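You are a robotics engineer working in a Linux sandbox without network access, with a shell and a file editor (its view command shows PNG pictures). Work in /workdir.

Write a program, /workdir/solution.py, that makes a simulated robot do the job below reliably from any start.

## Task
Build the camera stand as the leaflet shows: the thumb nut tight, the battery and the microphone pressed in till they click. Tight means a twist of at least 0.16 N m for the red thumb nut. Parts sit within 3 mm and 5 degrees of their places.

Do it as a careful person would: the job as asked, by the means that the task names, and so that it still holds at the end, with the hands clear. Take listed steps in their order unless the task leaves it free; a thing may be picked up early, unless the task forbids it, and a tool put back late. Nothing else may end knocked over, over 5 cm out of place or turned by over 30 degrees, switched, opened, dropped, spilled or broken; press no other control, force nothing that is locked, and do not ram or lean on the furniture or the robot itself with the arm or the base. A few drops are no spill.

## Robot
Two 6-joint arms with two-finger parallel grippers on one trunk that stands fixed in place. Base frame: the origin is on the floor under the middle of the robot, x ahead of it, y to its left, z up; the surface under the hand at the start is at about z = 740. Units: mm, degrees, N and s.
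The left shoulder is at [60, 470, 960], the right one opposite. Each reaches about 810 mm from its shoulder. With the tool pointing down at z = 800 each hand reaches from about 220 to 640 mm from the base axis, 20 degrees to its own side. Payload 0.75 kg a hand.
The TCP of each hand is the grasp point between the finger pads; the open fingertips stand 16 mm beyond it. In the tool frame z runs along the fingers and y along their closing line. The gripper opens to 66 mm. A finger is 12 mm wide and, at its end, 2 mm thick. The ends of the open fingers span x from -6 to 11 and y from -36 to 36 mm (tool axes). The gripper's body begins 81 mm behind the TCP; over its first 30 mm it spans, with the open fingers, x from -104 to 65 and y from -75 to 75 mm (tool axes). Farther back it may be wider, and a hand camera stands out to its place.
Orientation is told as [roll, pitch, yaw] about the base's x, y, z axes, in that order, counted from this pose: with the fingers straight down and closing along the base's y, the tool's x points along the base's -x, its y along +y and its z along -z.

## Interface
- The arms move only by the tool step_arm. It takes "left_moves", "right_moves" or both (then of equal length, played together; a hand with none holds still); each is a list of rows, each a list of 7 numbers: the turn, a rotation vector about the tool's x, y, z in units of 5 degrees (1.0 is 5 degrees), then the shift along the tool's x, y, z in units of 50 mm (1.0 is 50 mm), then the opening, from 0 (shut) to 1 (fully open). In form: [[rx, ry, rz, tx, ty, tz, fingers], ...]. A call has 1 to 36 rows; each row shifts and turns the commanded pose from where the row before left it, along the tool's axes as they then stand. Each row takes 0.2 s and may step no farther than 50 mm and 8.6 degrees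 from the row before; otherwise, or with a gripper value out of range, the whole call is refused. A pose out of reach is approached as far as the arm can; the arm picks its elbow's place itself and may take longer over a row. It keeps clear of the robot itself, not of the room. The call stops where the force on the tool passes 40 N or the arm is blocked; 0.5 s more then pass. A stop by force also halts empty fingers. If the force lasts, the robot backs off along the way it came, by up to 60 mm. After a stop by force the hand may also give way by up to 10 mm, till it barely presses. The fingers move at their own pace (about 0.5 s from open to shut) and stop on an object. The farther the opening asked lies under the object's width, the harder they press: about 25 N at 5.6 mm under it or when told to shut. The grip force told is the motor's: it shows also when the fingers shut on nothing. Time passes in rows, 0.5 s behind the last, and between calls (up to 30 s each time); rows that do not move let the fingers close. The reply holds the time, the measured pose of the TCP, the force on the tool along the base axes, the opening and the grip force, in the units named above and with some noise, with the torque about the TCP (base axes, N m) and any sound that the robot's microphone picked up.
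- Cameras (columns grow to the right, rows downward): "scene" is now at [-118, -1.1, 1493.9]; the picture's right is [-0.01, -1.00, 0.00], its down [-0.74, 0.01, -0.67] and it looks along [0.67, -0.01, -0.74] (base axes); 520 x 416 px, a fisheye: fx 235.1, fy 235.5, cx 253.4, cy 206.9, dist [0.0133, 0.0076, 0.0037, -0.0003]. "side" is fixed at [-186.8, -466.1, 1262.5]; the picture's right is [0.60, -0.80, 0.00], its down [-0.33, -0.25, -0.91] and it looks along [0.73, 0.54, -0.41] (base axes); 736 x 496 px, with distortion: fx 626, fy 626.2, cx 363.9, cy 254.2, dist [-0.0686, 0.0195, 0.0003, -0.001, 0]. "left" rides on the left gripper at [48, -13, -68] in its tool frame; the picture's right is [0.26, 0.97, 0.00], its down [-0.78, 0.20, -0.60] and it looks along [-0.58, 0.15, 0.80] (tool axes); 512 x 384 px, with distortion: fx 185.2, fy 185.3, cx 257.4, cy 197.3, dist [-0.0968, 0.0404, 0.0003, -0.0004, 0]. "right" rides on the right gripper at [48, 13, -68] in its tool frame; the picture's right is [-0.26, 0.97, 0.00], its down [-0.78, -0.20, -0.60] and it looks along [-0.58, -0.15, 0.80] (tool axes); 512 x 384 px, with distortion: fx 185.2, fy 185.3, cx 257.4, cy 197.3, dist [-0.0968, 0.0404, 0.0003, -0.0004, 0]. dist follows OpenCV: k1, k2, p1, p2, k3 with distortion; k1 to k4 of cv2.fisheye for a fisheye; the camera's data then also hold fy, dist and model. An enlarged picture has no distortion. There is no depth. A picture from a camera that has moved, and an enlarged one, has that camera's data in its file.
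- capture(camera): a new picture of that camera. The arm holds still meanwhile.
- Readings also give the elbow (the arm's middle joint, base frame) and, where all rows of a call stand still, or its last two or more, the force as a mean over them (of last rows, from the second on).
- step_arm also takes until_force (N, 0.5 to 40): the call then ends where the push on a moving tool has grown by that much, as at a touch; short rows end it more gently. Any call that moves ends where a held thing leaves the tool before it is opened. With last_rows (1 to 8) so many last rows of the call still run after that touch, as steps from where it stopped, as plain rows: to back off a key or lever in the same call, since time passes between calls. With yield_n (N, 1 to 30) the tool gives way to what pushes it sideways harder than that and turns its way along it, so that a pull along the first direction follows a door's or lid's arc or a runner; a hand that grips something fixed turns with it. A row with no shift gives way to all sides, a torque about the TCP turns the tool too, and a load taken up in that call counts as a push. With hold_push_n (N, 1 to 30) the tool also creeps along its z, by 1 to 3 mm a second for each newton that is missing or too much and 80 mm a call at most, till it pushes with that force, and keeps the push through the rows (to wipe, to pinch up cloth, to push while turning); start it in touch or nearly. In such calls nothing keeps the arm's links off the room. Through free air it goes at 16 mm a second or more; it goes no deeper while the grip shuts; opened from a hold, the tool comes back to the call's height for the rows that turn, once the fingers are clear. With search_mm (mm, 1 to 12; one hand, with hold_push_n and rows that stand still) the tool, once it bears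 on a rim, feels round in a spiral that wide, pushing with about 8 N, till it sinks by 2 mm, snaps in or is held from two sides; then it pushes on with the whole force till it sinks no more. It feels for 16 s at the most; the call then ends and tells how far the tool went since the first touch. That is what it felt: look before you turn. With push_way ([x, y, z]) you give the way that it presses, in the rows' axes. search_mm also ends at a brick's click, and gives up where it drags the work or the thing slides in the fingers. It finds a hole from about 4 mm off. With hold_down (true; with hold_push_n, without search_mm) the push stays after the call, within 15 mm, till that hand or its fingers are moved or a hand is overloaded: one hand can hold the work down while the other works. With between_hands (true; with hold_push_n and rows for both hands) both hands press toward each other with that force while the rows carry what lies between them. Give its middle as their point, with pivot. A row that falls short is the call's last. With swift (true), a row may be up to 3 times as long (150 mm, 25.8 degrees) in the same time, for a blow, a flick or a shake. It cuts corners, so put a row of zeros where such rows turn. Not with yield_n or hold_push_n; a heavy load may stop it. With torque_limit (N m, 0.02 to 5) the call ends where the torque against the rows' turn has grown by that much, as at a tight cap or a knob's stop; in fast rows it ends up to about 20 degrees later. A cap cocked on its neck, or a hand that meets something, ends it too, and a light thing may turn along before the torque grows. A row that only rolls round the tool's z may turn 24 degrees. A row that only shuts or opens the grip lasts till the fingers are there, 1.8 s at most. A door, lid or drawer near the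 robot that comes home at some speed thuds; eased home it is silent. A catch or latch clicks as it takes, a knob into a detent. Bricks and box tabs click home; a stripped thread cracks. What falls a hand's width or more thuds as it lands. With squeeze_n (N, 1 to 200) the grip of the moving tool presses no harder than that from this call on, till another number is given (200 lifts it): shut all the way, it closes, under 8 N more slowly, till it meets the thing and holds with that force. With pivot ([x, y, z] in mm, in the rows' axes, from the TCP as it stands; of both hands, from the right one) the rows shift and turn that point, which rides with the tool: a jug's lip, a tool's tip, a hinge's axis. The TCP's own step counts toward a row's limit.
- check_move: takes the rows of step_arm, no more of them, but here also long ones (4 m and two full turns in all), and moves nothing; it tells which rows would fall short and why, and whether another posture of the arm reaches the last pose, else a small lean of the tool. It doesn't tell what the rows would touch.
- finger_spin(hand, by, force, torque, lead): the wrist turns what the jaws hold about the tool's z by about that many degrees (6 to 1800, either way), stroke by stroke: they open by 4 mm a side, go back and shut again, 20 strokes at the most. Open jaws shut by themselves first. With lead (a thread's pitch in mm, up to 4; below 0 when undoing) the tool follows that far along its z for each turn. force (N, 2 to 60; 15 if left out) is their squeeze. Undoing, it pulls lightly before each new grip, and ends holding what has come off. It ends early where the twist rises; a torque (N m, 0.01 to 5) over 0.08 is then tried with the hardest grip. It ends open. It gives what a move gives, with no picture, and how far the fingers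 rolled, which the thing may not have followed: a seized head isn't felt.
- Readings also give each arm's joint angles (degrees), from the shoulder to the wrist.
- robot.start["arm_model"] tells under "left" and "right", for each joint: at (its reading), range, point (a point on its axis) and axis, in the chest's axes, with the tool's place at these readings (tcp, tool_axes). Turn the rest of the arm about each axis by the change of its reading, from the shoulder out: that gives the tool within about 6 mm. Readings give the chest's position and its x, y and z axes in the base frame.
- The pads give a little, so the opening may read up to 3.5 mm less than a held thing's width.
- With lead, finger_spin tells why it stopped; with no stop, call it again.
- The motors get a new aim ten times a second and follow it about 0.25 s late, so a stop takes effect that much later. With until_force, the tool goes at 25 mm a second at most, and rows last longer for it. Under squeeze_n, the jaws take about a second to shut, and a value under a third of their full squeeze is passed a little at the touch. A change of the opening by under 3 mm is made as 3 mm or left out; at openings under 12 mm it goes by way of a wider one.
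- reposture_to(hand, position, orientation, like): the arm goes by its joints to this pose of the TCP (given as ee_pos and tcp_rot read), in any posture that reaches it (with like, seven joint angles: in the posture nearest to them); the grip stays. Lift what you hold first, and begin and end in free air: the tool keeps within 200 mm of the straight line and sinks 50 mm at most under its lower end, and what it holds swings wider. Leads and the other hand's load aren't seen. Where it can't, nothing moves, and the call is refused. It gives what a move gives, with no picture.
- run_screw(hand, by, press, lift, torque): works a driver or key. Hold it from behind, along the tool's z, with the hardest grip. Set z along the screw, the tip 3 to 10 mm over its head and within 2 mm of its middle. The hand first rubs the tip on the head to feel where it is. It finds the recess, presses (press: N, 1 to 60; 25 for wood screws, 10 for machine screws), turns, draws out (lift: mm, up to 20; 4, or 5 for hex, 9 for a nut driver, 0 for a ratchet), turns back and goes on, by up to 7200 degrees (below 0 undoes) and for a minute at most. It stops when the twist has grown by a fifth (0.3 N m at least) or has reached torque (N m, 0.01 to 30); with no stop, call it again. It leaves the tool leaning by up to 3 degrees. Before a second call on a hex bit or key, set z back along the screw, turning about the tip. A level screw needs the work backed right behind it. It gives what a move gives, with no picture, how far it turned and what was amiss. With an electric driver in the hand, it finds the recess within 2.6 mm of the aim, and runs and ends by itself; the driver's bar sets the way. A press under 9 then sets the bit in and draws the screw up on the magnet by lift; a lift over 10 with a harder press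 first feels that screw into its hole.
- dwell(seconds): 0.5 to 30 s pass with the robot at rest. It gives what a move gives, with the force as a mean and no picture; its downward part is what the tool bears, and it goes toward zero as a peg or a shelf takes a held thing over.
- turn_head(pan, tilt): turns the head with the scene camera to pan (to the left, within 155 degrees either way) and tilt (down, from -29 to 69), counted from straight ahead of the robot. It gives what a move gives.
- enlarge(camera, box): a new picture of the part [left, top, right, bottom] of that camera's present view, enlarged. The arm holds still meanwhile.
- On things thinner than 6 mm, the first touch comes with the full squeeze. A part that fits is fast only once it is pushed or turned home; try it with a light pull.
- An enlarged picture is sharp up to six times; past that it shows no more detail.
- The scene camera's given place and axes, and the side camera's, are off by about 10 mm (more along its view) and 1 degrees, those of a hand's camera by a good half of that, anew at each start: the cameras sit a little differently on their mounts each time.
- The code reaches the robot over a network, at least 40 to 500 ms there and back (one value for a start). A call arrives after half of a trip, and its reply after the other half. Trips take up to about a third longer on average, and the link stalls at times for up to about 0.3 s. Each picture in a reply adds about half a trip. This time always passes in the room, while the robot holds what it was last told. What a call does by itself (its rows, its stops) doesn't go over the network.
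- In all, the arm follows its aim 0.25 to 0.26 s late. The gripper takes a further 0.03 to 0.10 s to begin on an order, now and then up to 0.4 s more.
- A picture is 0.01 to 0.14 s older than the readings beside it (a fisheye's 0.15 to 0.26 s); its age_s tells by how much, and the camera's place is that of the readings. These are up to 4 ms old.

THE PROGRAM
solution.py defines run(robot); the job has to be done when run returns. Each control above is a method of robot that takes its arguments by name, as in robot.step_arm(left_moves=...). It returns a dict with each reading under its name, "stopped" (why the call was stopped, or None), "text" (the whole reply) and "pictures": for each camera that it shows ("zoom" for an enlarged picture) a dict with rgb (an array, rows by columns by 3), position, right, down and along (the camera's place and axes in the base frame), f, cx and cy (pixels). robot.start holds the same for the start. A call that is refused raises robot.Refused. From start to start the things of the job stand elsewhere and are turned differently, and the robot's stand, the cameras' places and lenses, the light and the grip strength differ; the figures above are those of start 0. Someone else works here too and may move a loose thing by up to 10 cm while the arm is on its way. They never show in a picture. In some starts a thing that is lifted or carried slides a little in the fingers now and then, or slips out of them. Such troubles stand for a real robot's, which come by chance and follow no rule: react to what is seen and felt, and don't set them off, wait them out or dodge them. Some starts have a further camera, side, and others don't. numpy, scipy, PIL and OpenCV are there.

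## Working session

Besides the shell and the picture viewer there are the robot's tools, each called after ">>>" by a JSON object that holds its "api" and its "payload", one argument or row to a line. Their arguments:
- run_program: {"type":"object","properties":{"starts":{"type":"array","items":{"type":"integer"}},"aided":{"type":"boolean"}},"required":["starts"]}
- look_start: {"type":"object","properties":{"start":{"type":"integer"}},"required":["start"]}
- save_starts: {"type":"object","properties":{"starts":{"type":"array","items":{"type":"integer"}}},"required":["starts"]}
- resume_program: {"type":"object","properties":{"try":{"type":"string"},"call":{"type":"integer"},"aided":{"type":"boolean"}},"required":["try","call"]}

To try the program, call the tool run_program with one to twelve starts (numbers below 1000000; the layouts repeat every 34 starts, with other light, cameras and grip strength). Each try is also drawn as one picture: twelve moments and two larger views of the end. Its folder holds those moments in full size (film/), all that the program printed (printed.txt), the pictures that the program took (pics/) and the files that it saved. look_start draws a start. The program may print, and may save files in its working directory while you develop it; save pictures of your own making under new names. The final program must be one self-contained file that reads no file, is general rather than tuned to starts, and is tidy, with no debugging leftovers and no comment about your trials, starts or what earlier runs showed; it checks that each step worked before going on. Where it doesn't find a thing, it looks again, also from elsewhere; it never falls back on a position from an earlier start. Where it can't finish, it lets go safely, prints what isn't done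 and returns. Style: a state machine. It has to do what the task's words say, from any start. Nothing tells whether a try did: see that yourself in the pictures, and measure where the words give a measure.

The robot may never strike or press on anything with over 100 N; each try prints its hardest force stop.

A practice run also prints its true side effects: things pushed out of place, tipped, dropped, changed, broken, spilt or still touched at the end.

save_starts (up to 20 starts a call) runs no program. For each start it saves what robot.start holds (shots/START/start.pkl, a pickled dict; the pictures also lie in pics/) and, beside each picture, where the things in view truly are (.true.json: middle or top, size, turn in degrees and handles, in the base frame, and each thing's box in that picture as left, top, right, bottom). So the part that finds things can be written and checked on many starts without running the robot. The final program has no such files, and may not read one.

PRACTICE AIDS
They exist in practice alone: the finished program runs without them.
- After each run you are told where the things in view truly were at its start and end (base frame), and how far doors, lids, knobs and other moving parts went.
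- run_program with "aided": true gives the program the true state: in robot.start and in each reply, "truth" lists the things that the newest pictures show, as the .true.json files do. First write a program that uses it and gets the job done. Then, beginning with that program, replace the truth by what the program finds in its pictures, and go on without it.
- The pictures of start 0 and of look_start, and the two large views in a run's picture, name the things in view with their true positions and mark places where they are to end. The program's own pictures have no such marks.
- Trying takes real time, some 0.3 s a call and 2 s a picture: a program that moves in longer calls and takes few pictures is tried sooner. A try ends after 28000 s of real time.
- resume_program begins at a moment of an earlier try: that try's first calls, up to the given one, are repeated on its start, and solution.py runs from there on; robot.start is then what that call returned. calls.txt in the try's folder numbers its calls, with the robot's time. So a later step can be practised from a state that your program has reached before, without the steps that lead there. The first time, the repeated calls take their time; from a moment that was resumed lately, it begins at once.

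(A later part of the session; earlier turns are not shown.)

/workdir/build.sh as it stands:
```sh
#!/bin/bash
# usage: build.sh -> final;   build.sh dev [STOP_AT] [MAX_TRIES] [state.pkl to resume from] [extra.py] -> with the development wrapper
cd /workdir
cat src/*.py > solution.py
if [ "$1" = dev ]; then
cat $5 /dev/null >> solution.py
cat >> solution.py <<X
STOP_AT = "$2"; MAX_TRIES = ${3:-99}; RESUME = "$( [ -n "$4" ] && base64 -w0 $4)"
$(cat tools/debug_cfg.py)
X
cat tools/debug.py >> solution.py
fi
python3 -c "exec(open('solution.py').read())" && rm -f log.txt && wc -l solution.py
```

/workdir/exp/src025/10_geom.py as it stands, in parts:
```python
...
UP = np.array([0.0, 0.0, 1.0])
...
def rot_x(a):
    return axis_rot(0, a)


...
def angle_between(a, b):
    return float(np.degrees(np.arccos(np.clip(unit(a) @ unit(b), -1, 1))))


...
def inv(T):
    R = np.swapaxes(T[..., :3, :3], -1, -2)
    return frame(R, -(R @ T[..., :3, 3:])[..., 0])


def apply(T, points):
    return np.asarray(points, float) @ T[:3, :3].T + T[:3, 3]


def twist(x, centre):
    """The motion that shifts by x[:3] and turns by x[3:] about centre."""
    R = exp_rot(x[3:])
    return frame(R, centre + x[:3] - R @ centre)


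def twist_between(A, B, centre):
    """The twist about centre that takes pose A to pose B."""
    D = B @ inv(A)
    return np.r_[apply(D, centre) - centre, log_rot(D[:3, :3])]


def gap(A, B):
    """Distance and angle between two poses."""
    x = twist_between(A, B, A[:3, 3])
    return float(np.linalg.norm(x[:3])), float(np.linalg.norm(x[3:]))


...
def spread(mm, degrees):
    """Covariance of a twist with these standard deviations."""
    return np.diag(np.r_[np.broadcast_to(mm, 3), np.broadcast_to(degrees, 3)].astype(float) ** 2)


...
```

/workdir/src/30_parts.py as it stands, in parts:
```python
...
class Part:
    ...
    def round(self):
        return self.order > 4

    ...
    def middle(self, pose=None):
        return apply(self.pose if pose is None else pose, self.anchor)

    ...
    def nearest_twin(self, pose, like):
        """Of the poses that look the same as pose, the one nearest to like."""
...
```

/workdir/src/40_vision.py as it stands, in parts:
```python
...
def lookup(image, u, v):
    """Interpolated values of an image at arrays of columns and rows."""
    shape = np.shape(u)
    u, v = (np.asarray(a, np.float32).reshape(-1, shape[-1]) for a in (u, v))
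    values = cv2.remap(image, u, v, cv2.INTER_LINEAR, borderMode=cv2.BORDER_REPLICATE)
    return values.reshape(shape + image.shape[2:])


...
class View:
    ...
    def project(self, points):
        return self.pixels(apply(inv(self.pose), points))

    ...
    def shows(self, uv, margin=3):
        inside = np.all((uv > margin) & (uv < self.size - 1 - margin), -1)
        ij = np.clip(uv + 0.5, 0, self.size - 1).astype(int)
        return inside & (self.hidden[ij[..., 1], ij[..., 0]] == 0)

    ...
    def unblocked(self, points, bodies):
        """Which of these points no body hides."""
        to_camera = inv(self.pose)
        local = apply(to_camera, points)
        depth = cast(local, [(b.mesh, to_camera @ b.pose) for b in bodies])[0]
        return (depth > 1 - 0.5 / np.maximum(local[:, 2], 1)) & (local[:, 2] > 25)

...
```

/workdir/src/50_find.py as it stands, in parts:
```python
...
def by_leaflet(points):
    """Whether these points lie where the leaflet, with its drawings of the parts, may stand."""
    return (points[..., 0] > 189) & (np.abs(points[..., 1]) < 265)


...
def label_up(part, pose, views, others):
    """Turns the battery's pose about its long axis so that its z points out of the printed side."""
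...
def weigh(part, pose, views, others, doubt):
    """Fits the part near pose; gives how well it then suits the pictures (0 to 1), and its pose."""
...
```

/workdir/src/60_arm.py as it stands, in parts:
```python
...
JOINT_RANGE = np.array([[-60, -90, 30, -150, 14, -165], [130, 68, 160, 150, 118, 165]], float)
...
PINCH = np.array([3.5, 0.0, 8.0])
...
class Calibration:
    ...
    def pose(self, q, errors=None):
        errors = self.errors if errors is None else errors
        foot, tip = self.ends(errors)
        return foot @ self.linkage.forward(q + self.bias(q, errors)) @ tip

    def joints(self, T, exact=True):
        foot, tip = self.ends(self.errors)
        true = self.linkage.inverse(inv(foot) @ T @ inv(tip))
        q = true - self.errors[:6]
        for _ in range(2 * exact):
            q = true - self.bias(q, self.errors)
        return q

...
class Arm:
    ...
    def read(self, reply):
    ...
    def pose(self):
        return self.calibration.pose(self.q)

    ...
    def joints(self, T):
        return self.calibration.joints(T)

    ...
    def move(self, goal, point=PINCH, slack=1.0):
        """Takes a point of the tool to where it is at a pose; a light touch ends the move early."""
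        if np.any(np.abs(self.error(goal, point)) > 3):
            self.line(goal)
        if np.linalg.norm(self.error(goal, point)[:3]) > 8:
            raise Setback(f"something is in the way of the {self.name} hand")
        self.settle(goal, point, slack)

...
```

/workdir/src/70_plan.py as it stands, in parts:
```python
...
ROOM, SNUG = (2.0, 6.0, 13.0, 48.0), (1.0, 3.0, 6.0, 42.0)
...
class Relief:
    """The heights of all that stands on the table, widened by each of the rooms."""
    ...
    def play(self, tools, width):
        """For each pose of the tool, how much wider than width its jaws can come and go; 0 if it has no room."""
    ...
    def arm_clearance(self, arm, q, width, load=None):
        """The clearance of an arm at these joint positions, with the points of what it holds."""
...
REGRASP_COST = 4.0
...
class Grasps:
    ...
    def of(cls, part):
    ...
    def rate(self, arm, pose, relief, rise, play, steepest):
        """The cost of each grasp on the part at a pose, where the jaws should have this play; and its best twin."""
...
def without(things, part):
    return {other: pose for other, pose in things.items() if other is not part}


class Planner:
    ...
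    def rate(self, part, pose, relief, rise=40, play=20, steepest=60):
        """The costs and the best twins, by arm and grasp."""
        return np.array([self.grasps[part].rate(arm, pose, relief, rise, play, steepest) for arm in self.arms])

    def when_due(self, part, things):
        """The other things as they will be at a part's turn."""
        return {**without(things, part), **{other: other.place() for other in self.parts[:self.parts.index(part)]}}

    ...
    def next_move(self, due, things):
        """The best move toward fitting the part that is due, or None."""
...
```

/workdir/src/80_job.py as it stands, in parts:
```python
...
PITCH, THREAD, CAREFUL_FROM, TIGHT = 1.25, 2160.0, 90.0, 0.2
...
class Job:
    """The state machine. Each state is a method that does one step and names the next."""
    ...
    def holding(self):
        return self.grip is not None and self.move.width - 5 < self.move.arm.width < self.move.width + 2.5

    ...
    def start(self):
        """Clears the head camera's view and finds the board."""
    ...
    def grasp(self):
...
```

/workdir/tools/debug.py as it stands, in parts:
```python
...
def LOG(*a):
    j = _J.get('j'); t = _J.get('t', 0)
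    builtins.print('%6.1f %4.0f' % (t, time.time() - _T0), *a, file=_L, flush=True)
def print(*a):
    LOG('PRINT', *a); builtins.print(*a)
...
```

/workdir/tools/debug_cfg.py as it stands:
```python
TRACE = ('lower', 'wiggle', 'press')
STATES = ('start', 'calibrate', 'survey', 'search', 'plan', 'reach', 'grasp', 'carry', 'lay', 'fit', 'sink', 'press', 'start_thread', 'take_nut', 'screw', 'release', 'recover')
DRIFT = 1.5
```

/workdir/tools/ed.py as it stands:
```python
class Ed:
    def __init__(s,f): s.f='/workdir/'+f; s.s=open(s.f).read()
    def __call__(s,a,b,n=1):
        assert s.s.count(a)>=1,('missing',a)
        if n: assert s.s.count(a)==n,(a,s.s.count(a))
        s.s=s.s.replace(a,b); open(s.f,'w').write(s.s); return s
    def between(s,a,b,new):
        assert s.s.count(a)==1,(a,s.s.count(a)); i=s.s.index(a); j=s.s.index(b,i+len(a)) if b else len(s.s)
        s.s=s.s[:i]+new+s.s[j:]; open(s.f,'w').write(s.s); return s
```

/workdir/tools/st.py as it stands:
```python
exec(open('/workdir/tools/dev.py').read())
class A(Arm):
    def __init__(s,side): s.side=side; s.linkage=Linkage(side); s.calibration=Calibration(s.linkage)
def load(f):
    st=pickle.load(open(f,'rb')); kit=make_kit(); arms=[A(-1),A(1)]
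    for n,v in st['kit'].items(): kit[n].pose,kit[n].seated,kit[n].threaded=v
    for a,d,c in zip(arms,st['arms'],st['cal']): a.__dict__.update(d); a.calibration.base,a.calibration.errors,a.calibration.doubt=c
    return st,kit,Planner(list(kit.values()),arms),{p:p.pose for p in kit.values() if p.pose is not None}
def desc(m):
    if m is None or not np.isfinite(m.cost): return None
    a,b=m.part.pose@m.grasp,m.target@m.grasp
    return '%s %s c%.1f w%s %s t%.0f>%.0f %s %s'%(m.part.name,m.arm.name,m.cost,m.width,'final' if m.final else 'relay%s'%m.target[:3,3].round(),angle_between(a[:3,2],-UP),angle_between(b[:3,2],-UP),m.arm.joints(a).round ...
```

```bash
cd /workdir && cat > /tmp/t12.py <<'E'
exec(open('/workdir/tools/st.py').read())
st,kit,PL,th=load('runs/028_start36/s/0038_plan_batt.pkl'); p=kit['microphone']; arm=PL.arms[1]
print(p.pose[:3,2], arm.shoulder, arm.calibration.errors[:12])
G=PL.grasps[p]
def test(pose,room,q1,label):
    JOINT_RANGE[1,1]=q1
    c,tw=G.rate(arm,pose,Relief(without(th,p),room),45,20,75)
    ok=np.flatnonzero(np.isfinite(c)); out=[]
    for k in ok[np.argsort(c[ok])][:4]:
        T=pose@G.poses[k,tw[k]]; out.append('w%d c%.1f t%.0f ty%.0f q%.1f e%.0f z%.0f'%(G.widths[k],c[k],angle_between(T[:3,2],-UP),np.degrees(np.arcsin(T[2,1])),*arm.joints(T)[1:3],apply(G.poses[k,0],PINCH)[2]))
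    print(label,room,q1,len(ok),out)
for q1 in (68,69.5):
    for room in (ROOM,SNUG,(0.0,2.0,6.0,42.0)): test(p.pose,room,q1,'')
for sk in (-30,-20,-10,10,20,30):
    test(twist(np.array([0,0,0,0,0,sk]),p.middle())@p.pose,SNUG,68,'skew %d'%sk)
E
export OMP_NUM_THREADS=1; python3 /tmp/t12.py; python3 - <<'E'
import pickle
s=pickle.load(open('/workdir/shots/2/start.pkl','rb'))
for j in s['arm_model']['right']['joints'] if 'joints' in s['arm_model']['right'] else s['arm_model']['right']: print(j if not isinstance(j,dict) else j.get('range'))
E
```

```text
[ 0.87 -0.46 -0.17] [-417.4  -487.55  221.27] [ 0.55 -0.24 -0.47 -1.79 -2.6  -0.81  0.    0.06  0.08  0.    0.22  0.  ]
 (2.0, 6.0, 13.0, 48.0) 68 0 []
 (1.0, 3.0, 6.0, 42.0) 68 0 []
 (0.0, 2.0, 6.0, 42.0) 68 0 []
 (2.0, 6.0, 13.0, 48.0) 69.5 0 []
 (1.0, 3.0, 6.0, 42.0) 69.5 0 []
 (0.0, 2.0, 6.0, 42.0) 69.5 0 []
skew -30 (1.0, 3.0, 6.0, 42.0) 68 2 ['w60 c3.4 t41 ty10 q65.6 e47 z30', 'w60 c4.0 t46 ty10 q63.2 e54 z30']
skew -20 (1.0, 3.0, 6.0, 42.0) 68 4 ['w60 c3.5 t46 ty10 q64.4 e52 z30', 'w60 c3.5 t41 ty10 q67.0 e44 z30', 'w60 c4.0 t41 ty-10 q65.8 e47 z30', 'w60 c4.2 t46 ty-10 q63.7 e54 z30']
skew -10 (1.0, 3.0, 6.0, 42.0) 68 2 ['w60 c3.7 t46 ty10 q67.2 e46 z30', 'w60 c4.1 t46 ty-10 q66.3 e48 z30']
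skew 10 (1.0, 3.0, 6.0, 42.0) 68 0 []
skew 20 (1.0, 3.0, 6.0, 42.0) 68 0 []
skew 30 (1.0, 3.0, 6.0, 42.0) 68 8 ['w24 c2.9 t39 ty20 q66.0 e45 z41', 'w24 c3.0 t43 ty20 q64.4 e51 z41', 'w24 c3.1 t39 ty-20 q65.3 e47 z41', 'w24 c3.3 t35 ty-20 q67.6 e41 z41']
at
range
point
axis
slides
tcp
tool_axes
```

```bash
cd /workdir && cat > /tmp/e1.py <<'E'
exec(open('tools/ed.py').read())
e=Ed('src/50_find.py')
e.between('def label_up(','def weigh(','''def label_up(part, pose, views, others, ink):
    """Turns the battery's pose about its long axis so that its z points out of the printed side.

    ink is what was seen of the four sides before (above 0: print); it is brought up to date."""
    patch = np.array(list(itertools.product(np.linspace(-17, 17, 40), np.linspace(-5, 5, 12), [26.2])))
    poses = np.array([pose @ twist(np.array([0, 0, 0, 90.0 * k, 0, 0]), part.anchor) for k in range(4)])
    ink *= 0.9
    for k, turned in enumerate(poses):
        points, contrasts = apply(turned, patch), []
        for view in views:
            uv = view.project(points)
            red, green, blue = lookup(view.rgb, *uv.T).astype(float).T
            seen = view.shows(uv) & view.unblocked(points, others) & (red > green) & (red > blue)
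            if seen.mean() > 0.6 and angle_between(turned[:3, 2], view.pose[:3, 3] - points[0]) < 65:
                contrasts.append(1 - np.percentile(red[seen], 8) / np.percentile(red[seen], 70))
        if contrasts:
            ink[k] = np.mean(contrasts) - 0.14
    best = np.argmax(ink + 0.01 * np.round(poses[:, 2, 2]))
    ink[:] = np.roll(ink, -best)
    return poses[best]


''')
e('''label_up(part, pose, views, others) if part.name''','''label_up(part, pose, views, others, np.zeros(4)) if part.name''')
e('''def by_leaflet(points):
    """Whether these points lie where the leaflet, with its drawings of the parts, may stand."""
    return (points[..., 0] > 189) & (np.abs(points[..., 1]) < 265)
''','''def off_limits(points):
    """Whether these points lie off the table, or where the leaflet with its drawings of the parts may stand."""
    return (points[..., 0] < -222) | (points[..., 0] > 189) & (np.abs(points[..., 1]) < 265)
''')
e('by_leaflet(','off_limits(',2)
e=Ed('src/80_job.py')
e('''            part.pose = part.nearest_twin(pose, part.pose)
        return score > enough or hidden''','''            part.pose = part.nearest_twin(pose, part.pose)
            if part.name == "battery":
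                part.pose = label_up(part, part.pose, views, others, self.ink)
        return score > enough or hidden''')
e('''        self.setbacks, self.to_turn = 0, THREAD''','''        self.setbacks, self.to_turn, self.ink = 0, THREAD, np.zeros(4)''')
e('''            doubt = spread((mm, 0.8, mm), (part.sway, degrees, 0.8))''','''            doubt = spread((mm, 0.8, mm), (part.sway, degrees, 0.8) if square(self.move.grasp) else degrees)''')
e('''        slid = twist_between(inv(self.move.grasp), self.grip, PINCH) * [1, 0, 1, 0, 1, 0]''','''        slid = twist_between(inv(self.move.grasp), self.grip, PINCH) * [1, 0, 1, 0, 1, 0]''')
e('''            if score > max(0.45 - 0.05 * earlier, 0.3):
                part.pose = pose
''','''            if score > max(0.45 - 0.05 * earlier * (part.pose is None), 0.3):
                part.pose = pose
''')
e=Ed('src/70_plan.py')
e('''(-UP if abs(y[2]) < 0.5 else np.eye(3)[0])''','''np.cross(y, np.eye(3)[int(abs(y[0]) > 0.5)])''')
e('''costs.append(0.3 * rank + (width > 50) + 0.4 * shy)''','''costs.append(0.3 * rank + (width > 50) + 0.4 * shy + REGRASP_COST * (not square(G)))''')
e('''class Grasps:''','''def square(grasp):
    """Whether the jaws close squarely on the part, and do not swivel it."""
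    return abs(grasp[2, 1]) < 0.3 or abs(grasp[2, 1]) > 0.9


class Grasps:''')
e=Ed('src/30_parts.py')
e('''((0, 0, 30), Z, 60)]''','''((0, 0, 46), rot_x(33) @ Y, 27)]''')
E
python3 /tmp/e1.py; cat > /tmp/t12.py <<'E'
exec(open('/workdir/tools/st.py').read())
for f in ('0038_plan_batt','0644_plan_micr','0654_plan_micr'):
    st,kit,PL,th=load(f'runs/028_start36/s/{f}.pkl'); p=kit['microphone']; arm=PL.arms[1]; G=PL.grasps[p]
    for room in (ROOM,SNUG):
        c,tw=G.rate(arm,p.pose,Relief(without(th,p),room),45,20,75)
        ok=np.flatnonzero(np.isfinite(c)); out=[]
        for k in ok[np.argsort(c[ok])][:3]:
            T=p.pose@G.poses[k,tw[k]]; out.append('w%d c%.1f t%.0f ty%.0f q%.1f e%.0f z%.0f'%(G.widths[k],c[k],angle_between(T[:3,2],-UP),np.degrees(np.arcsin(T[2,1])),*arm.joints(T)[1:3],apply(G.poses[k,0],PINCH)[2]))
        print(room,len(ok),out)
    print(desc(PL.next_move(kit[st['part']],th)))
E
export OMP_NUM_THREADS=1; python3 /tmp/t12.py
```

```text
(2.0, 6.0, 13.0, 48.0) 0 []
(1.0, 3.0, 6.0, 42.0) 1 ['w27 c6.0 t39 ty22 q66.5 e44 z44']
microphone right c19.2 w27 relay[ -30. -254.   21.] t39>25 [32. 66. 44.  4. 34. 35.] snug
(2.0, 6.0, 13.0, 48.0) 0 []
(1.0, 3.0, 6.0, 42.0) 0 []
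None
(2.0, 6.0, 13.0, 48.0) 0 []
(1.0, 3.0, 6.0, 42.0) 0 []
None
```

```bash
cd /workdir && cat > /tmp/t12.py <<'E'
exec(open('/workdir/tools/st.py').read())
s=pickle.load(open('/workdir/shots/2/start.pkl','rb')); print(s['arm_model']['right']['range'])
JOINT_RANGE[1,1]=80
X,Y,Z=np.eye(3)
for f in ('0038_plan_batt','0644_plan_micr','0654_plan_micr'):
  st,kit,PL,th=load(f'runs/028_start36/s/{f}.pkl'); p=kit['microphone']; arm=PL.arms[1]; print(f,p.middle(),p.pose[:3,2],arm.calibration.errors[:6])
  for pin in (((0,0,44),Y,24),((0,0,51),Y,24),((0,0,24),Y,16),((0,0,30),Y,16),((0,0,30),Z,60),((0,0,46),rot_x(20)@Y,26),((0,0,46),rot_x(33)@Y,27),((0,0,48),rot_x(33)@Y,27),((0,0,47),rot_x(45)@Y,28)):
    p.pinches=[pin]; G=Grasps.of(p); o=[]
    for others in (without(th,p),PL.when_due(p,th)):
        rel=Relief(others,SNUG); T=(p.pose@G.poses).reshape(-1,4,4); T=T[T[:,2,2]<-.26]; q=arm.joints(T); k=(q[:,1]<75)&(q[:,2]>20); T,q=T[k],q[k]
        k=rel.play(T,pin[2])>0; T,q=T[k],q[k]
        if len(T): k=(rel.arm_clearance(arm,q,pin[2])>0)&(q[:,4]>14); T,q=T[k],q[k]
        o.append('n%d '%len(q)+('q%.1f t%.0f'%(q[:,1].min(),angle_between(T[np.argmin(q[:,1]),:3,2],-UP)) if len(q) else ''))
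    print('  ',pin[0][2],pin[1].round(2),o)
E
export OMP_NUM_THREADS=1; python3 /tmp/t12.py
```

```text
[[-175.0, 175.0], [-104.0, 70.0], [0.0, 0.0], [2.0, 178.0], [-175.0, 175.0], [-105.0, 126.0], [-175.0, 175.0]]
0038_plan_batt [168.39 -90.91  12.79] [ 0.87 -0.46 -0.17] [ 0.55 -0.24 -0.47 -1.79 -2.6  -0.81]
   44 [0. 1. 0.] ['n0 ', 'n0 ']
   51 [0. 1. 0.] ['n0 ', 'n0 ']
   24 [0. 1. 0.] ['n0 ', 'n0 ']Traceback (most recent call last):
  File "/tmp/t12.py", line 10, in <module>
    rel=Relief(others,SNUG); T=(p.pose@G.poses).reshape(-1,4,4); T=T[T[:,2,2]<-.26]; q=arm.joints(T); k=(q[:,1]<75)&(q[:,2]>20); T,q=T[k],q[k]
                                ~~~~~~^~~~~~~~
ValueError: matmul: Input operand 1 has a mismatch in its core dimension 0, with gufunc signature (n?,k),(k,m?)->(n?,m?) (size 0 is different from 4)
```

```bash
cd /workdir && sed -i 's/((0,0,30),Y,16),//' /tmp/t12.py; export OMP_NUM_THREADS=1; python3 /tmp/t12.py
```

```text
[[-175.0, 175.0], [-104.0, 70.0], [0.0, 0.0], [2.0, 178.0], [-175.0, 175.0], [-105.0, 126.0], [-175.0, 175.0]]
0038_plan_batt [168.39 -90.91  12.79] [ 0.87 -0.46 -0.17] [ 0.55 -0.24 -0.47 -1.79 -2.6  -0.81]
   44 [0. 1. 0.] ['n0 ', 'n0 ']
   51 [0. 1. 0.] ['n0 ', 'n0 ']
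   24 [0. 1. 0.] ['n0 ', 'n0 ']
   30 [0. 0. 1.] ['n2 q71.3 t46', 'n2 q71.3 t46']
   46 [0.   0.94 0.34] ['n4 q67.7 t38', 'n0 ']
   46 [0.   0.84 0.54] ['n3 q66.5 t39', 'n0 ']
   48 [0.   0.84 0.54] ['n0 ', 'n0 ']
   47 [0.   0.71 0.71] ['n0 ', 'n0 ']
0644_plan_micr [168.39 -90.91  12.79] [ 0.87 -0.46 -0.17] [ 0.3  -0.14 -0.12 -1.92 -3.13 -1.03]
   44 [0. 1. 0.] ['n0 ', 'n0 ']
   51 [0. 1. 0.] ['n0 ', 'n0 ']
   24 [0. 1. 0.] ['n0 ', 'n0 ']
   30 [0. 0. 1.] ['n2 q71.0 t46', 'n2 q71.0 t46']
   46 [0.   0.94 0.34] ['n0 ', 'n0 ']
   46 [0.   0.84 0.54] ['n0 ', 'n0 ']
   48 [0.   0.84 0.54] ['n0 ', 'n0 ']
   47 [0.   0.71 0.71] ['n0 ', 'n0 ']
0654_plan_micr [169.01 -92.14  12.33] [ 0.85 -0.49 -0.18] [ 0.32 -0.13 -0.07 -1.91 -3.14 -1.02]
   44 [0. 1. 0.] ['n0 ', 'n0 ']
   51 [0. 1. 0.] ['n0 ', 'n0 ']
   24 [0. 1. 0.] ['n0 ', 'n0 ']
   30 [0. 0. 1.] ['n3 q70.5 t48', 'n3 q70.5 t48']
   46 [0.   0.94 0.34] ['n0 ', 'n0 ']
   46 [0.   0.84 0.54] ['n0 ', 'n0 ']
   48 [0.   0.84 0.54] ['n0 ', 'n0 ']
   47 [0.   0.71 0.71] ['n0 ', 'n0 ']
```

```bash
cd /workdir && sed -i 's/for pin in (.*):$/for pin in (((0,0,4),Y,3.4),((0,0,5),Y,3.4),((0,0,7),Y,3.4),((0,0,20),Y,16),((0,0,46),rot_x(30)@Y,26)):/' /tmp/t12.py; sed -i 's/G=Grasps.of(p); o=\[\]/G=Grasps.of(p); o=[len(G.poses)]\n    if not len(G.poses): continue/' /tmp/t12.py; export OMP_NUM_THREADS=1; python3 /tmp/t12.py
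```

```text
[[-175.0, 175.0], [-104.0, 70.0], [0.0, 0.0], [2.0, 178.0], [-175.0, 175.0], [-105.0, 126.0], [-175.0, 175.0]]
0038_plan_batt [168.39 -90.91  12.79] [ 0.87 -0.46 -0.17] [ 0.55 -0.24 -0.47 -1.79 -2.6  -0.81]
   4 [0. 1. 0.] [52, 'n44 q58.4 t49', 'n0 ']
   5 [0. 1. 0.] [43, 'n36 q58.5 t49', 'n0 ']
   7 [0. 1. 0.] [14, 'n4 q58.7 t49', 'n0 ']
   20 [0. 1. 0.] [101, 'n0 ', 'n0 ']
   46 [0.   0.87 0.5 ] [193, 'n4 q66.1 t38', 'n0 ']
0644_plan_micr [168.39 -90.91  12.79] [ 0.87 -0.46 -0.17] [ 0.3  -0.14 -0.12 -1.92 -3.13 -1.03]
   4 [0. 1. 0.] [52, 'n0 ', 'n0 ']
   5 [0. 1. 0.] [43, 'n0 ', 'n0 ']
   7 [0. 1. 0.] [14, 'n0 ', 'n0 ']
   20 [0. 1. 0.] [101, 'n0 ', 'n0 ']
   46 [0.   0.87 0.5 ] [193, 'n0 ', 'n0 ']
0654_plan_micr [169.01 -92.14  12.33] [ 0.85 -0.49 -0.18] [ 0.32 -0.13 -0.07 -1.91 -3.14 -1.02]
   4 [0. 1. 0.] [52, 'n0 ', 'n0 ']
   5 [0. 1. 0.] [43, 'n0 ', 'n0 ']
   7 [0. 1. 0.] [14, 'n0 ', 'n0 ']
   20 [0. 1. 0.] [101, 'n0 ', 'n0 ']
   46 [0.   0.87 0.5 ] [193, 'n0 ', 'n0 ']
```

```bash
cd /workdir && cat > /tmp/e1.py <<'E'
exec(open('tools/ed.py').read())
e=Ed('src/80_job.py')
e('''(part.sway, degrees, 0.8) if square(self.move.grasp) else degrees)''','''(part.sway, degrees, 0.8))''')
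e('''        return self.grip is not None and self.move.width - 5 < self.move.arm.width < self.move.width + 2.5''','''        width = self.move.width
        return self.grip is not None and max(width - 5, EMPTY) < self.move.arm.width < width + 2.5''')
e('''if arm.width < 3 else []''','''if arm.width < EMPTY else []''')
e=Ed('src/60_arm.py')
e('''FULL_OPENING = 66.0''','''FULL_OPENING, EMPTY = 66.0, 0.8''')
e=Ed('src/70_plan.py')
e('''(width > 50) + 0.4 * shy + REGRASP_COST * (not square(G)))''','''(not 10 < width < 50) + 0.4 * shy)''')
e.between('def square(grasp)','class Grasps:','')
e=Ed('src/30_parts.py')
e('''((0, 0, 46), rot_x(33) @ Y, 27)]''','''((0, 0, 4.5), Y, 3.4)]''')
E
python3 /tmp/e1.py; grep -h "do not hold" -B3 runs/028_start36/log.txt | head -5; grep -n "width" runs/028_start36/calls.txt | head -2; sed -n 500,506p runs/028_start36/calls.txt | cut -c1-200; export OMP_NUM_THREADS=1; (timeout 560 python3 exp/tplan.py 0 2 4 6 10 12 14 15 16 17 18 19 21> /tmp/p1.txt & timeout 560 python3 exp/tplan.py 23 25 26 27 28 29 30 31 33 1 9 20 > /tmp/p2.txt; wait; cat /tmp/p1.txt /tmp/p2.txt)
```

```text
1521.5 1923   weigh#154 microphone 0.24 [-236.5 -450.9   11.9] t89.9 y98 moved 0.0 0.0
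1526.0 1926   settle r from [ 0.5  0.2  0.8  0.1 -0.2  0. ] to [ 0.5  0.2  0.8  0.1 -0.2  0. ] calls 0
1526.0 1926 == grasp microphone call 504
1527.5 1927 PRINT Setback: the jaws do not hold the microphone.
500 1068.2 s enlarge
501 1072.7 s step_arm
502 1074.6 s step_arm
503 1076.1 s step_arm
504 1076.2 s enlarge
505 1076.5 s enlarge
506 1076.8 s enlarge
0 MICR35~35w16.0q64c9 batL4>5 colL25>25 armL30>30 thuR35~35q68c10 thuL25>25 couR4~5 couL20>20 rinR15>15 camR30>30 micR45>45 58s
2 MICR32~15c12 batL3>0 colL15>15 armL16>15 thuR35>35 couR3~20 couL5>5 rinR6>5 camR9>45w60 micR45>45 34s
4 MICR38~40q65c9 batL3>0 colL15>15 armL14>15 thuR35>35 couR2~0 couL5>5 rinR5>5 camR15>15 micR45>45 38s
6 batL22>20w56 colL35>35 armL40>40 thuL29>30 couR39>55 rinR5>5 camR20>20 micR39>50 15s
10 batL4>0 colL5>5 armL5>5 thuL9>10 couR12~15 couL0>0 rinR20>20 camR19>20 micR47>45 19s
12 batL16>15 colL0>0 armL0>0 thuR2~0 thuL0>0 couR1~0 couL0>0 rinR30>30 camR45>45 micR46>75w16.0q67c9 36s
14 batL4>5 colL25>25 armL31>30 thuR40>40 couR5~5 couL15>15 rinR15>15 camR45>45 micR19>70w16.0c4 18s
15 batL0>0 colL15>15 armL15>15 thuL15>15 couR0~0 couL25>25 rinR25>25 camR45>45 micR40>50 25s
16 batL18>0 colL15>15 armL15>15 thuL30>30 couR0~0 couL25>25 rinR25>25 camR41>40 micR43>45 23s
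17 batL6>5 colL15>15 armL15>15 thuR18~25 thuL15>15 couL19>20 rinR26>25 camR44>45 micR15~15w16.0 micR45>45 27s
18 batL3>5 colL25>25 armL44>45 thuR39>40 couR29~30q65 couL15>15 rinR15>15 camR30>30 micR37>45 23s
19 CAMR25~25w60 batL10>10w56q66 colL25>25 armL25>25 thuL25>25 couR35>35 rinR0>0 camR5>5 micR10>80 42s
23 MICL40~45q67c14s COLL0~0 batL36>35w56q64 colL15>15 armL22>20 thuR2~0 thuL25>25 couR0~0 couL25>25 rinR27>30 camR40>40 micL45>45 60s
25 batL0>0 colL0>0 armL5>5 thuR0~0 thuL0>0 couR0~0 couL0>0 rinR30>30 camL15>15 micR0>90q63c5 27s
26 COLL0~0 batL5>0 colL0>0 armL0>0 thuR9~10 thuL0>0 couL3>0 rinR35>35 camR49>50 micR38>50 33s
27 batL5>5 colL0>0 armL1>0 thuR1~0 thuL0>0 couL8>10 rinR30>30 camL13>15 micR16>80c5 24s
28 batL0>0 colL0>0 armL0>0 thuR0~0 thuL0>0 couR0~0 couL0>0 rinR35>35 camL5>5 micR20>70w16.0c4 27s
29 batL15>15w56 colL5>5 armL5>5 thuL20>20q68c4 couR9~20 couL0>0 rinR20>20 camR20>20 micR40>50 17s
30 batL15>15 colL0>0 armL0>0 thuR0~0 thuL0>0 couL20>15 rinR25>25 camR45>45 micR33>75w16.0q64c8 28s
31 batL10>10 colL5>5 armL5>5 thuR25>25 couR5~5 couL0>0 rinR0>0 camR5>5 micR15>75w16.0c5 32s
33 batL5>5 colL15>15 armL25>25 thuR20~20 thuL25>25 couL15>15 rinR45>45 camR25~25c9 camL45>45w60 micR35>55 32s
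1 CAML35~35q63 batL4>0 colL5>5 armL9>10 thuR6~5 thuL10>10 couR5~5 couL10>10 rinR35>35 camL35>35 micR23>65 37s
9 batL23>0 colL5>5 armL10>10 thuL10>10 couR9~5 couL10>10 rinR35>35 camR48>50c5 micR30~25w16.0q67c11 micR40>50 40s
20 batL46>30w56q67c4 colL0>0 armL1>0 thuR3~5 thuL5>5 couL39>40q68 rinR45>45 camL20>20 micR20>80c5 23s
```

```bash
cd /workdir && python3 - <<'E'
exec(open('tools/ed.py').read())
e=Ed('tools/debug.py')
e('''        if name == 'calibrate':''','''        if name == 'grasp': LOG('  width', self.move.arm.width)
        if name == 'calibrate':''')
e('''_tv = Job.table_views''','''_ch = Job.check_hold
def check_hold(self):
    if not self.holding(): LOG('  width', self.move.arm.width)
    _ch(self)
Job.check_hold = check_hold
_lu = label_up
def label_up(part, pose, views, others, ink):
    r = _lu(part, pose, views, others, ink); LOG('  ink', ink, 'turned %.0f' % gap(pose, r)[1]); return r
_tv = Job.table_views''')
E
./build.sh dev none
```

```text
2458 solution.py
```

>>> {"api": "run_program", "payload": {
  "starts": [70,56,32,11,24,23,12,25,19,33]
}}

```text
start 70: the program ran to its end; ended at 1739 s after 838 calls; force stops 0; side effects: none; picture: runs/029_start70/film.png
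truly, at the start (base frame, mm): square column middle [548.0, 372.0, 836.0], turned -90.0 degrees; black arm middle [471.0, 245.0, 767.0], turned 0.0 degrees; steel counterweight middle [462.0, -397.0, 757.0], turned 53.0 degrees; ring light middle [643.0, -328.0, 756.0], turned -8.0 degrees; blue camera middle [294.0, -56.0, 761.0], turned -104.0 degrees; orange battery middle [355.0, 366.0, 762.0], turned -134.0 degrees; red thumb nut middle [471.0, -188.0, 756.0], turned -112.0 degrees; microphone middle [627.0, -73.0, 756.0], turned 51.0 degrees; steel foot middle [468.0, 13.0, 771.0], turned -90.0 degrees; project board middle [473.0, 10.0, 759.0], turned -90.0 degrees
truly, at the end (base frame, mm): square column middle [469.0, 54.0, 846.0], turned 180.0 degrees; black arm middle [470.0, 2.0, 916.0], turned -89.0 degrees; steel counterweight middle [468.0, 115.0, 921.0], turned 86.0 degrees; ring light middle [471.0, -57.0, 913.0], turned 44.0 degrees; blue camera middle [472.0, -57.0, 913.0], turned -89.0 degrees; orange battery middle [468.0, 117.0, 772.0], turned 90.0 degrees; red thumb nut middle [469.0, 53.0, 929.0], turned 166.0 degrees; microphone middle [472.0, -58.0, 950.0], turned 177.0 degrees
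Setback: the jaws do not hold the microphone.
Setback: the left arm was stopped: stopped in row 6 (left hand): the held thing left the tool; the commanded pose is now the measured one.
seated ['foot', 'batt', 'colu', 'arm', 'thum', 'coun', 'ring', 'came', 'micr'] tries [0, 3, 1, 2, 2, 2, 1, 2, 1] real 2459

start 56: the program ran to its end; ended at 1818 s after 886 calls; force stops 2, the hardest at 45 N; side effects: none; picture: runs/029_start56/film.png
truly, at the start (base frame, mm): square column middle [548.0, 422.0, 836.0], turned -90.0 degrees; black arm middle [387.0, 450.0, 767.0], turned -119.0 degrees; steel counterweight middle [569.0, -349.0, 757.0], turned 39.0 degrees; ring light middle [524.0, -156.0, 758.0], turned 2.0 degrees; blue camera middle [294.0, -234.0, 761.0], turned -76.0 degrees; orange battery middle [291.0, 213.0, 753.0], turned -13.0 degrees; red thumb nut middle [305.0, 41.0, 747.0], turned -25.0 degrees; microphone middle [431.0, -305.0, 761.0], turned -70.0 degrees; steel foot middle [468.0, 63.0, 771.0], turned -90.0 degrees; project board middle [473.0, 60.0, 759.0], turned -90.0 degrees
truly, at the end (base frame, mm): square column middle [470.0, 103.0, 846.0], turned 90.0 degrees; black arm middle [470.0, 52.0, 916.0], turned -90.0 degrees; steel counterweight middle [470.0, 164.0, 921.0], turned -106.0 degrees; ring light middle [469.0, -7.0, 913.0], turned -70.0 degrees; blue camera middle [470.0, -8.0, 912.0], turned -90.0 degrees; orange battery middle [470.0, 166.0, 772.0], turned -91.0 degrees; red thumb nut middle [470.0, 102.0, 929.0], turned -78.0 degrees; microphone middle [470.0, -9.0, 950.0], turned -105.0 degrees
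Setback: the left arm was stopped: stopped in row 3 (left hand): the force on the tool passed its limit at 45 N (the readings are from after the stop); the commanded pose is now the measured one.
Setback: the left arm was stopped: stopped in row 3 (left hand): the force on the tool passed its limit at 45 N (the readings are from after the stop); the commanded pose is now the measured one.
Setback: the battery does not click.
Setback: the battery lies otherwise than it seemed.
seated ['foot', 'batt', 'colu', 'arm', 'thum', 'coun', 'ring', 'came', 'micr'] tries [0, 5, 1, 1, 2, 2, 1, 1, 1] real 2411

start 32: the program ran to its end; ended at 2332 s after 1029 calls; force stops 1, the hardest at 42 N; side effects: none; picture: runs/029_start32/film.png
truly, at the start (base frame, mm): square column middle [548.0, 422.0, 836.0], turned -90.0 degrees; black arm middle [471.0, 295.0, 767.0], turned 0.0 degrees; steel counterweight middle [626.0, -336.0, 759.0], turned 174.0 degrees; ring light middle [535.0, -165.0, 758.0], turned -90.0 degrees; blue camera middle [365.0, -307.0, 770.0], turned -14.0 degrees; orange battery middle [294.0, 412.0, 753.0], turned -178.0 degrees; red thumb nut middle [292.0, -167.0, 747.0], turned 63.0 degrees; microphone middle [418.0, -193.0, 761.0], turned 59.0 degrees; steel foot middle [468.0, 63.0, 771.0], turned -90.0 degrees; project board middle [473.0, 60.0, 759.0], turned -90.0 degrees
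truly, at the end (base frame, mm): square column middle [469.0, 104.0, 846.0], turned 0.0 degrees; black arm middle [469.0, 52.0, 916.0], turned -90.0 degrees; steel counterweight middle [469.0, 164.0, 921.0], turned -114.0 degrees; ring light middle [469.0, -8.0, 913.0], turned -167.0 degrees; blue camera middle [470.0, -8.0, 912.0], turned 90.0 degrees; orange battery middle [469.0, 167.0, 772.0], turned -90.0 degrees; red thumb nut middle [469.0, 102.0, 929.0], turned 163.0 degrees; microphone middle [470.0, -9.0, 950.0], turned -121.0 degrees
Setback: the battery is not where it was.
Setback: the battery lies otherwise than it seemed.
Setback: the battery lies otherwise than it seemed.
Setback: the battery lies otherwise than it seemed.
Setback: the battery does not click.
Setback: the battery lies otherwise than it seemed.
Setback: the left arm was stopped: stopped in row 22 (left hand): the held thing left the tool; the commanded pose is now the measured one.
Setback: the left arm was stopped: stopped in row 3 (left hand): the force on the tool passed its limit at 42 N (the readings are from after the stop); the commanded pose is now the measured one.
Setback: something is in the way of the left hand.
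Setback: something is in the way of the left hand.
Setback: the battery lies otherwise than it seemed.
Setback: the battery lies otherwise than it seemed.
Setback: the battery does not click.
Setback: the battery lies otherwise than it seemed.
seated ['foot', 'batt', 'colu', 'arm', 'thum', 'coun', 'ring', 'came', 'micr'] tries [0, 14, 1, 1, 2, 2, 1, 1, 1] real 2951

start 11: the program ran to its end; ended at 1473 s after 725 calls; force stops 0; side effects: none; picture: runs/029_start11/film.png
truly, at the start (base frame, mm): square column middle [548.0, 472.0, 836.0], turned -90.0 degrees; black arm middle [401.0, 361.0, 767.0], turned -173.0 degrees; steel counterweight middle [499.0, -262.0, 761.0], turned 148.0 degrees; ring light middle [535.0, -115.0, 758.0], turned -90.0 degrees; blue camera middle [330.0, -339.0, 761.0], turned 10.0 degrees; orange battery middle [466.0, 524.0, 758.0], turned -168.0 degrees; red thumb nut middle [695.0, -192.0, 747.0], turned 23.0 degrees; microphone middle [341.0, -22.0, 761.0], turned 71.0 degrees; steel foot middle [468.0, 113.0, 771.0], turned -90.0 degrees; project board middle [473.0, 110.0, 759.0], turned -90.0 degrees; leaflet middle [788.0, 65.0, 873.0], turned -86.0 degrees
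truly, at the end (base frame, mm): square column middle [469.0, 154.0, 846.0], turned 0.0 degrees; black arm middle [469.0, 102.0, 916.0], turned -90.0 degrees; steel counterweight middle [469.0, 214.0, 921.0], turned 45.0 degrees; ring light middle [469.0, 43.0, 913.0], turned -99.0 degrees; blue camera middle [470.0, 42.0, 912.0], turned 90.0 degrees; orange battery middle [469.0, 217.0, 772.0], turned -90.0 degrees; red thumb nut middle [469.0, 153.0, 929.0], turned 62.0 degrees; microphone middle [470.0, 41.0, 950.0], turned -73.0 degrees
Setback: the jaws do not hold the column.
seated ['foot', 'batt', 'colu', 'arm', 'thum', 'coun', 'ring', 'came', 'micr'] tries [0, 1, 2, 1, 3, 2, 1, 1, 1] real 2123

start 24: the program ran to its end; ended at 4026 s after 1287 calls; force stops 0; side effects: none; picture: runs/029_start24/film.png
truly, at the start (base frame, mm): square column middle [548.0, 322.0, 836.0], turned -90.0 degrees; black arm middle [418.0, 286.0, 767.0], turned -90.0 degrees; steel counterweight middle [338.0, -226.0, 761.0], turned 83.0 degrees; ring light middle [542.0, -296.0, 758.0], turned 101.0 degrees; blue camera middle [272.0, -87.0, 761.0], turned -60.0 degrees; orange battery middle [315.0, 50.0, 760.0], turned 138.0 degrees; red thumb nut middle [428.0, -335.0, 756.0], turned 162.0 degrees; microphone middle [492.0, -469.0, 752.0], turned 12.0 degrees; steel foot middle [468.0, -37.0, 771.0], turned -90.0 degrees; project board middle [473.0, -40.0, 759.0], turned -90.0 degrees
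truly, at the end (base frame, mm): square column middle [467.0, 5.0, 846.0], turned -90.0 degrees; black arm middle [468.0, -47.0, 916.0], turned -89.0 degrees; steel counterweight middle [465.0, 65.0, 921.0], turned -156.0 degrees; ring light middle [469.0, -106.0, 913.0], turned -31.0 degrees; blue camera middle [468.0, -106.0, 913.0], turned 91.0 degrees; orange battery middle [466.0, 67.0, 772.0], turned -90.0 degrees; red thumb nut middle [467.0, 3.0, 929.0], turned -55.0 degrees; microphone middle [492.0, -469.0, 752.0], turned 12.0 degrees
Setback: the battery does not sit right.
The column has come off.
No hand can bring the column to its place from where it seems to lie.
Setback: the column is not to be seen.
No hand can bring the column to its place from where it seems to lie.
No hand can bring the column to its place from where it seems to lie.
Setback: the column is not to be seen.
No hand can bring the column to its place from where it seems to lie.
Setback: the column is not to be seen.
No hand can bring the column to its place from where it seems to lie.
Setback: the column is not to be seen.
No hand can bring the column to its place from where it seems to lie.
Setback: the column is not to be seen.
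No hand can bring the column to its place from where it seems to lie.
Setback: the column is not to be seen.
No hand can bring the column to its place from where it seems to lie.
Not done: the column is not fitted.
Not done: the arm is not fitted.
Not done: the thumb nut is not fitted.
Not done: the counterweight is not fitted.
Not done: the ring light is not fitted.
Not done: the camera is not fitted.
Not done: the microphone is not fitted.
seated ['foot', 'batt'] tries [0, 2, 17, 1, 2, 1, 1, 2, 0] real 4332

start 23: the program ran to its end; ended at 1755 s after 764 calls; force stops 0; side effects: none; picture: runs/029_start23/film.png
truly, at the start (base frame, mm): square column middle [598.0, 422.0, 836.0], turned -90.0 degrees; black arm middle [440.0, 520.0, 764.0], turned -89.0 degrees; steel counterweight middle [563.0, -415.0, 752.0], turned 23.0 degrees; ring light middle [703.0, -286.0, 755.0], turned 9.0 degrees; blue camera middle [392.0, -247.0, 770.0], turned 17.0 degrees; orange battery middle [723.0, 392.0, 753.0], turned -45.0 degrees; red thumb nut middle [495.0, -366.0, 747.0], turned 5.0 degrees; microphone middle [639.0, 15.0, 761.0], turned -64.0 degrees; steel foot middle [518.0, 63.0, 771.0], turned -90.0 degrees; project board middle [523.0, 60.0, 759.0], turned -90.0 degrees
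truly, at the end (base frame, mm): square column middle [519.0, 104.0, 846.0], turned -90.0 degrees; black arm middle [519.0, 52.0, 916.0], turned -91.0 degrees; steel counterweight middle [520.0, 164.0, 921.0], turned 57.0 degrees; ring light middle [519.0, -7.0, 913.0], turned 27.0 degrees; blue camera middle [518.0, -8.0, 912.0], turned -91.0 degrees; orange battery middle [519.0, 167.0, 772.0], turned -90.0 degrees; red thumb nut middle [519.0, 103.0, 929.0], turned -5.0 degrees; microphone middle [518.0, -9.0, 950.0], turned -153.0 degrees
Setback: the counterweight has slid too far in the jaws.
seated ['foot', 'batt', 'colu', 'arm', 'thum', 'coun', 'ring', 'came', 'micr'] tries [0, 2, 1, 1, 2, 3, 1, 1, 1] real 2313

start 12: the program ran to its end; ended at 2125 s after 809 calls; force stops 0; side effects: none; picture: runs/029_start12/film.png
truly, at the start (base frame, mm): square column middle [548.0, 472.0, 836.0], turned -90.0 degrees; black arm middle [414.0, 359.0, 767.0], turned 7.0 degrees; steel counterweight middle [400.0, -279.0, 761.0], turned -27.0 degrees; ring light middle [535.0, -115.0, 758.0], turned -90.0 degrees; blue camera middle [300.0, -201.0, 761.0], turned 167.0 degrees; orange battery middle [663.0, 393.0, 753.0], turned -83.0 degrees; red thumb nut middle [512.0, -324.0, 747.0], turned 178.0 degrees; microphone middle [725.0, -213.0, 752.0], turned 14.0 degrees; steel foot middle [468.0, 113.0, 771.0], turned -90.0 degrees; project board middle [473.0, 110.0, 759.0], turned -90.0 degrees
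truly, at the end (base frame, mm): square column middle [468.0, 154.0, 846.0], turned -90.0 degrees; black arm middle [468.0, 102.0, 916.0], turned -90.0 degrees; steel counterweight middle [469.0, 214.0, 921.0], turned 35.0 degrees; ring light middle [467.0, 43.0, 913.0], turned -146.0 degrees; blue camera middle [468.0, 43.0, 912.0], turned 89.0 degrees; orange battery middle [468.0, 217.0, 772.0], turned -90.0 degrees; red thumb nut middle [468.0, 153.0, 929.0], turned -32.0 degrees; microphone middle [725.0, -213.0, 752.0], turned 14.0 degrees
No hand can bring the microphone to its place from where it seems to lie.
No hand can bring the microphone to its place from where it seems to lie.
No hand can bring the microphone to its place from where it seems to lie.
Setback: the microphone is not to be seen.
No hand can bring the microphone to its place from where it seems to lie.
No hand can bring the microphone to its place from where it seems to lie.
No hand can bring the microphone to its place from where it seems to lie.
Setback: the microphone is not to be seen.
No hand can bring the microphone to its place from where it seems to lie.
No hand can bring the microphone to its place from where it seems to lie.
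Not done: the microphone is not fitted.
seated ['foot', 'batt', 'colu', 'arm', 'thum', 'coun', 'ring', 'came'] tries [0, 1, 1, 1, 3, 2, 1, 1, 16] real 2667

start 25: the program ran to its end; ended at 2653 s after 874 calls; force stops 0; side effects: none; picture: runs/029_start25/film.png
truly, at the start (base frame, mm): square column middle [548.0, 472.0, 836.0], turned -90.0 degrees; black arm middle [368.0, 460.0, 767.0], turned -95.0 degrees; steel counterweight middle [454.0, -338.0, 752.0], turned 106.0 degrees; ring light middle [535.0, -115.0, 758.0], turned -90.0 degrees; blue camera middle [294.0, 100.0, 761.0], turned -66.0 degrees; orange battery middle [339.0, 214.0, 762.0], turned -160.0 degrees; red thumb nut middle [369.0, -184.0, 756.0], turned -147.0 degrees; microphone middle [597.0, -258.0, 761.0], turned -173.0 degrees; steel foot middle [468.0, 113.0, 771.0], turned -90.0 degrees; project board middle [473.0, 110.0, 759.0], turned -90.0 degrees
truly, at the end (base frame, mm): square column middle [468.0, 155.0, 846.0], turned -91.0 degrees; black arm middle [468.0, 105.0, 919.0], turned -91.0 degrees; steel counterweight middle [470.0, 217.0, 918.0], turned 153.0 degrees; ring light middle [535.0, -115.0, 758.0], turned -90.0 degrees; blue camera middle [294.0, 100.0, 761.0], turned -66.0 degrees; orange battery middle [469.0, 217.0, 772.0], turned -90.0 degrees; red thumb nut middle [469.0, 156.0, 929.0], turned -153.0 degrees; microphone middle [597.0, -255.0, 761.0], turned 98.0 degrees
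The column has come off.
No hand can bring the column to its place from where it seems to lie.
Setback: the column is not to be seen.
No hand can bring the column to its place from where it seems to lie.
No hand can bring the column to its place from where it seems to lie.
Setback: the column is not to be seen.
No hand can bring the column to its place from where it seems to lie.
Setback: the column is not to be seen.
No hand can bring the column to its place from where it seems to lie.
No hand can bring the column to its place from where it seems to lie.
Setback: the column is not to be seen.
No hand can bring the column to its place from where it seems to lie.
Setback: the column is not to be seen.
No hand can bring the column to its place from where it seems to lie.
Not done: the column is not fitted.
Not done: the arm is not fitted.
Not done: the thumb nut is not fitted.
Not done: the counterweight is not fitted.
Not done: the ring light is not fitted.
Not done: the camera is not fitted.
Not done: the microphone is not fitted.
seated ['foot', 'batt'] tries [0, 1, 17, 1, 3, 2, 0, 0, 0] real 3452

start 19: the program ran to its end; ended at 649 s after 197 calls; force stops 0; side effects: none; picture: runs/029_start19/film.png
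truly, at the start (base frame, mm): square column middle [548.0, 322.0, 836.0], turned -90.0 degrees; black arm middle [471.0, 195.0, 767.0], turned 0.0 degrees; steel counterweight middle [289.0, -317.0, 752.0], turned 180.0 degrees; ring light middle [535.0, -265.0, 758.0], turned -90.0 degrees; blue camera middle [589.0, -89.0, 770.0], turned 121.0 degrees; orange battery middle [665.0, 316.0, 753.0], turned -9.0 degrees; red thumb nut middle [288.0, -125.0, 747.0], turned -69.0 degrees; microphone middle [299.0, -249.0, 752.0], turned -1.0 degrees; steel foot middle [468.0, -37.0, 771.0], turned -90.0 degrees; project board middle [473.0, -40.0, 759.0], turned -90.0 degrees
truly, at the end (base frame, mm): square column middle [452.0, 289.0, 836.0], turned -91.0 degrees; black arm middle [472.0, 195.0, 767.0], turned 0.0 degrees; steel counterweight middle [289.0, -317.0, 752.0], turned 180.0 degrees; ring light middle [535.0, -265.0, 758.0], turned -90.0 degrees; blue camera middle [476.0, -389.0, 770.0], turned 31.0 degrees; orange battery middle [695.0, 238.0, 753.0], turned -7.0 degrees; red thumb nut middle [288.0, -125.0, 747.0], turned -69.0 degrees; microphone middle [299.0, -249.0, 752.0], turned -1.0 degrees
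Setback: the battery is not where it was.
No hand can bring the battery to its place from where it seems to lie.
No hand can bring the battery to its place from where it seems to lie.
No hand can bring the battery to its place from where it seems to lie.
No hand can bring the battery to its place from where it seems to lie.
No hand can bring the battery to its place from where it seems to lie.
No hand can bring the battery to its place from where it seems to lie.
No hand can bring the battery to its place from where it seems to lie.
Not done: the battery is not fitted.
Not done: the column is not fitted.
Not done: the arm is not fitted.
Not done: the thumb nut is not fitted.
Not done: the counterweight is not fitted.
Not done: the ring light is not fitted.
Not done: the camera is not fitted.
Not done: the microphone is not fitted.
seated ['foot'] tries [0, 17, 0, 0, 0, 0, 0, 0, 0] real 961

start 33: the program ran to its end; ended at 1437 s after 715 calls; force stops 0; side effects: none; picture: runs/029_start33/film.png
truly, at the start (base frame, mm): square column middle [648.0, 472.0, 836.0], turned -90.0 degrees; black arm middle [571.0, 345.0, 767.0], turned 0.0 degrees; steel counterweight middle [425.0, -22.0, 761.0], turned -50.0 degrees; ring light middle [683.0, -112.0, 758.0], turned -7.0 degrees; blue camera middle [600.0, -235.0, 770.0], turned -73.0 degrees; orange battery middle [439.0, 496.0, 762.0], turned 110.0 degrees; red thumb nut middle [397.0, -174.0, 747.0], turned 178.0 degrees; microphone middle [517.0, -291.0, 761.0], turned 138.0 degrees; steel foot middle [568.0, 113.0, 771.0], turned -90.0 degrees; project board middle [573.0, 110.0, 759.0], turned -90.0 degrees
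truly, at the end (base frame, mm): square column middle [568.0, 154.0, 846.0], turned -90.0 degrees; black arm middle [568.0, 102.0, 916.0], turned -90.0 degrees; steel counterweight middle [569.0, 214.0, 921.0], turned -51.0 degrees; ring light middle [568.0, 43.0, 913.0], turned 16.0 degrees; blue camera middle [569.0, 43.0, 912.0], turned -90.0 degrees; orange battery middle [568.0, 217.0, 772.0], turned 90.0 degrees; red thumb nut middle [568.0, 153.0, 929.0], turned -86.0 degrees; microphone middle [569.0, 41.0, 950.0], turned -120.0 degrees
seated ['foot', 'batt', 'colu', 'arm', 'thum', 'coun', 'ring', 'came', 'micr'] tries [0, 1, 1, 1, 3, 1, 1, 2, 1] real 2103
```

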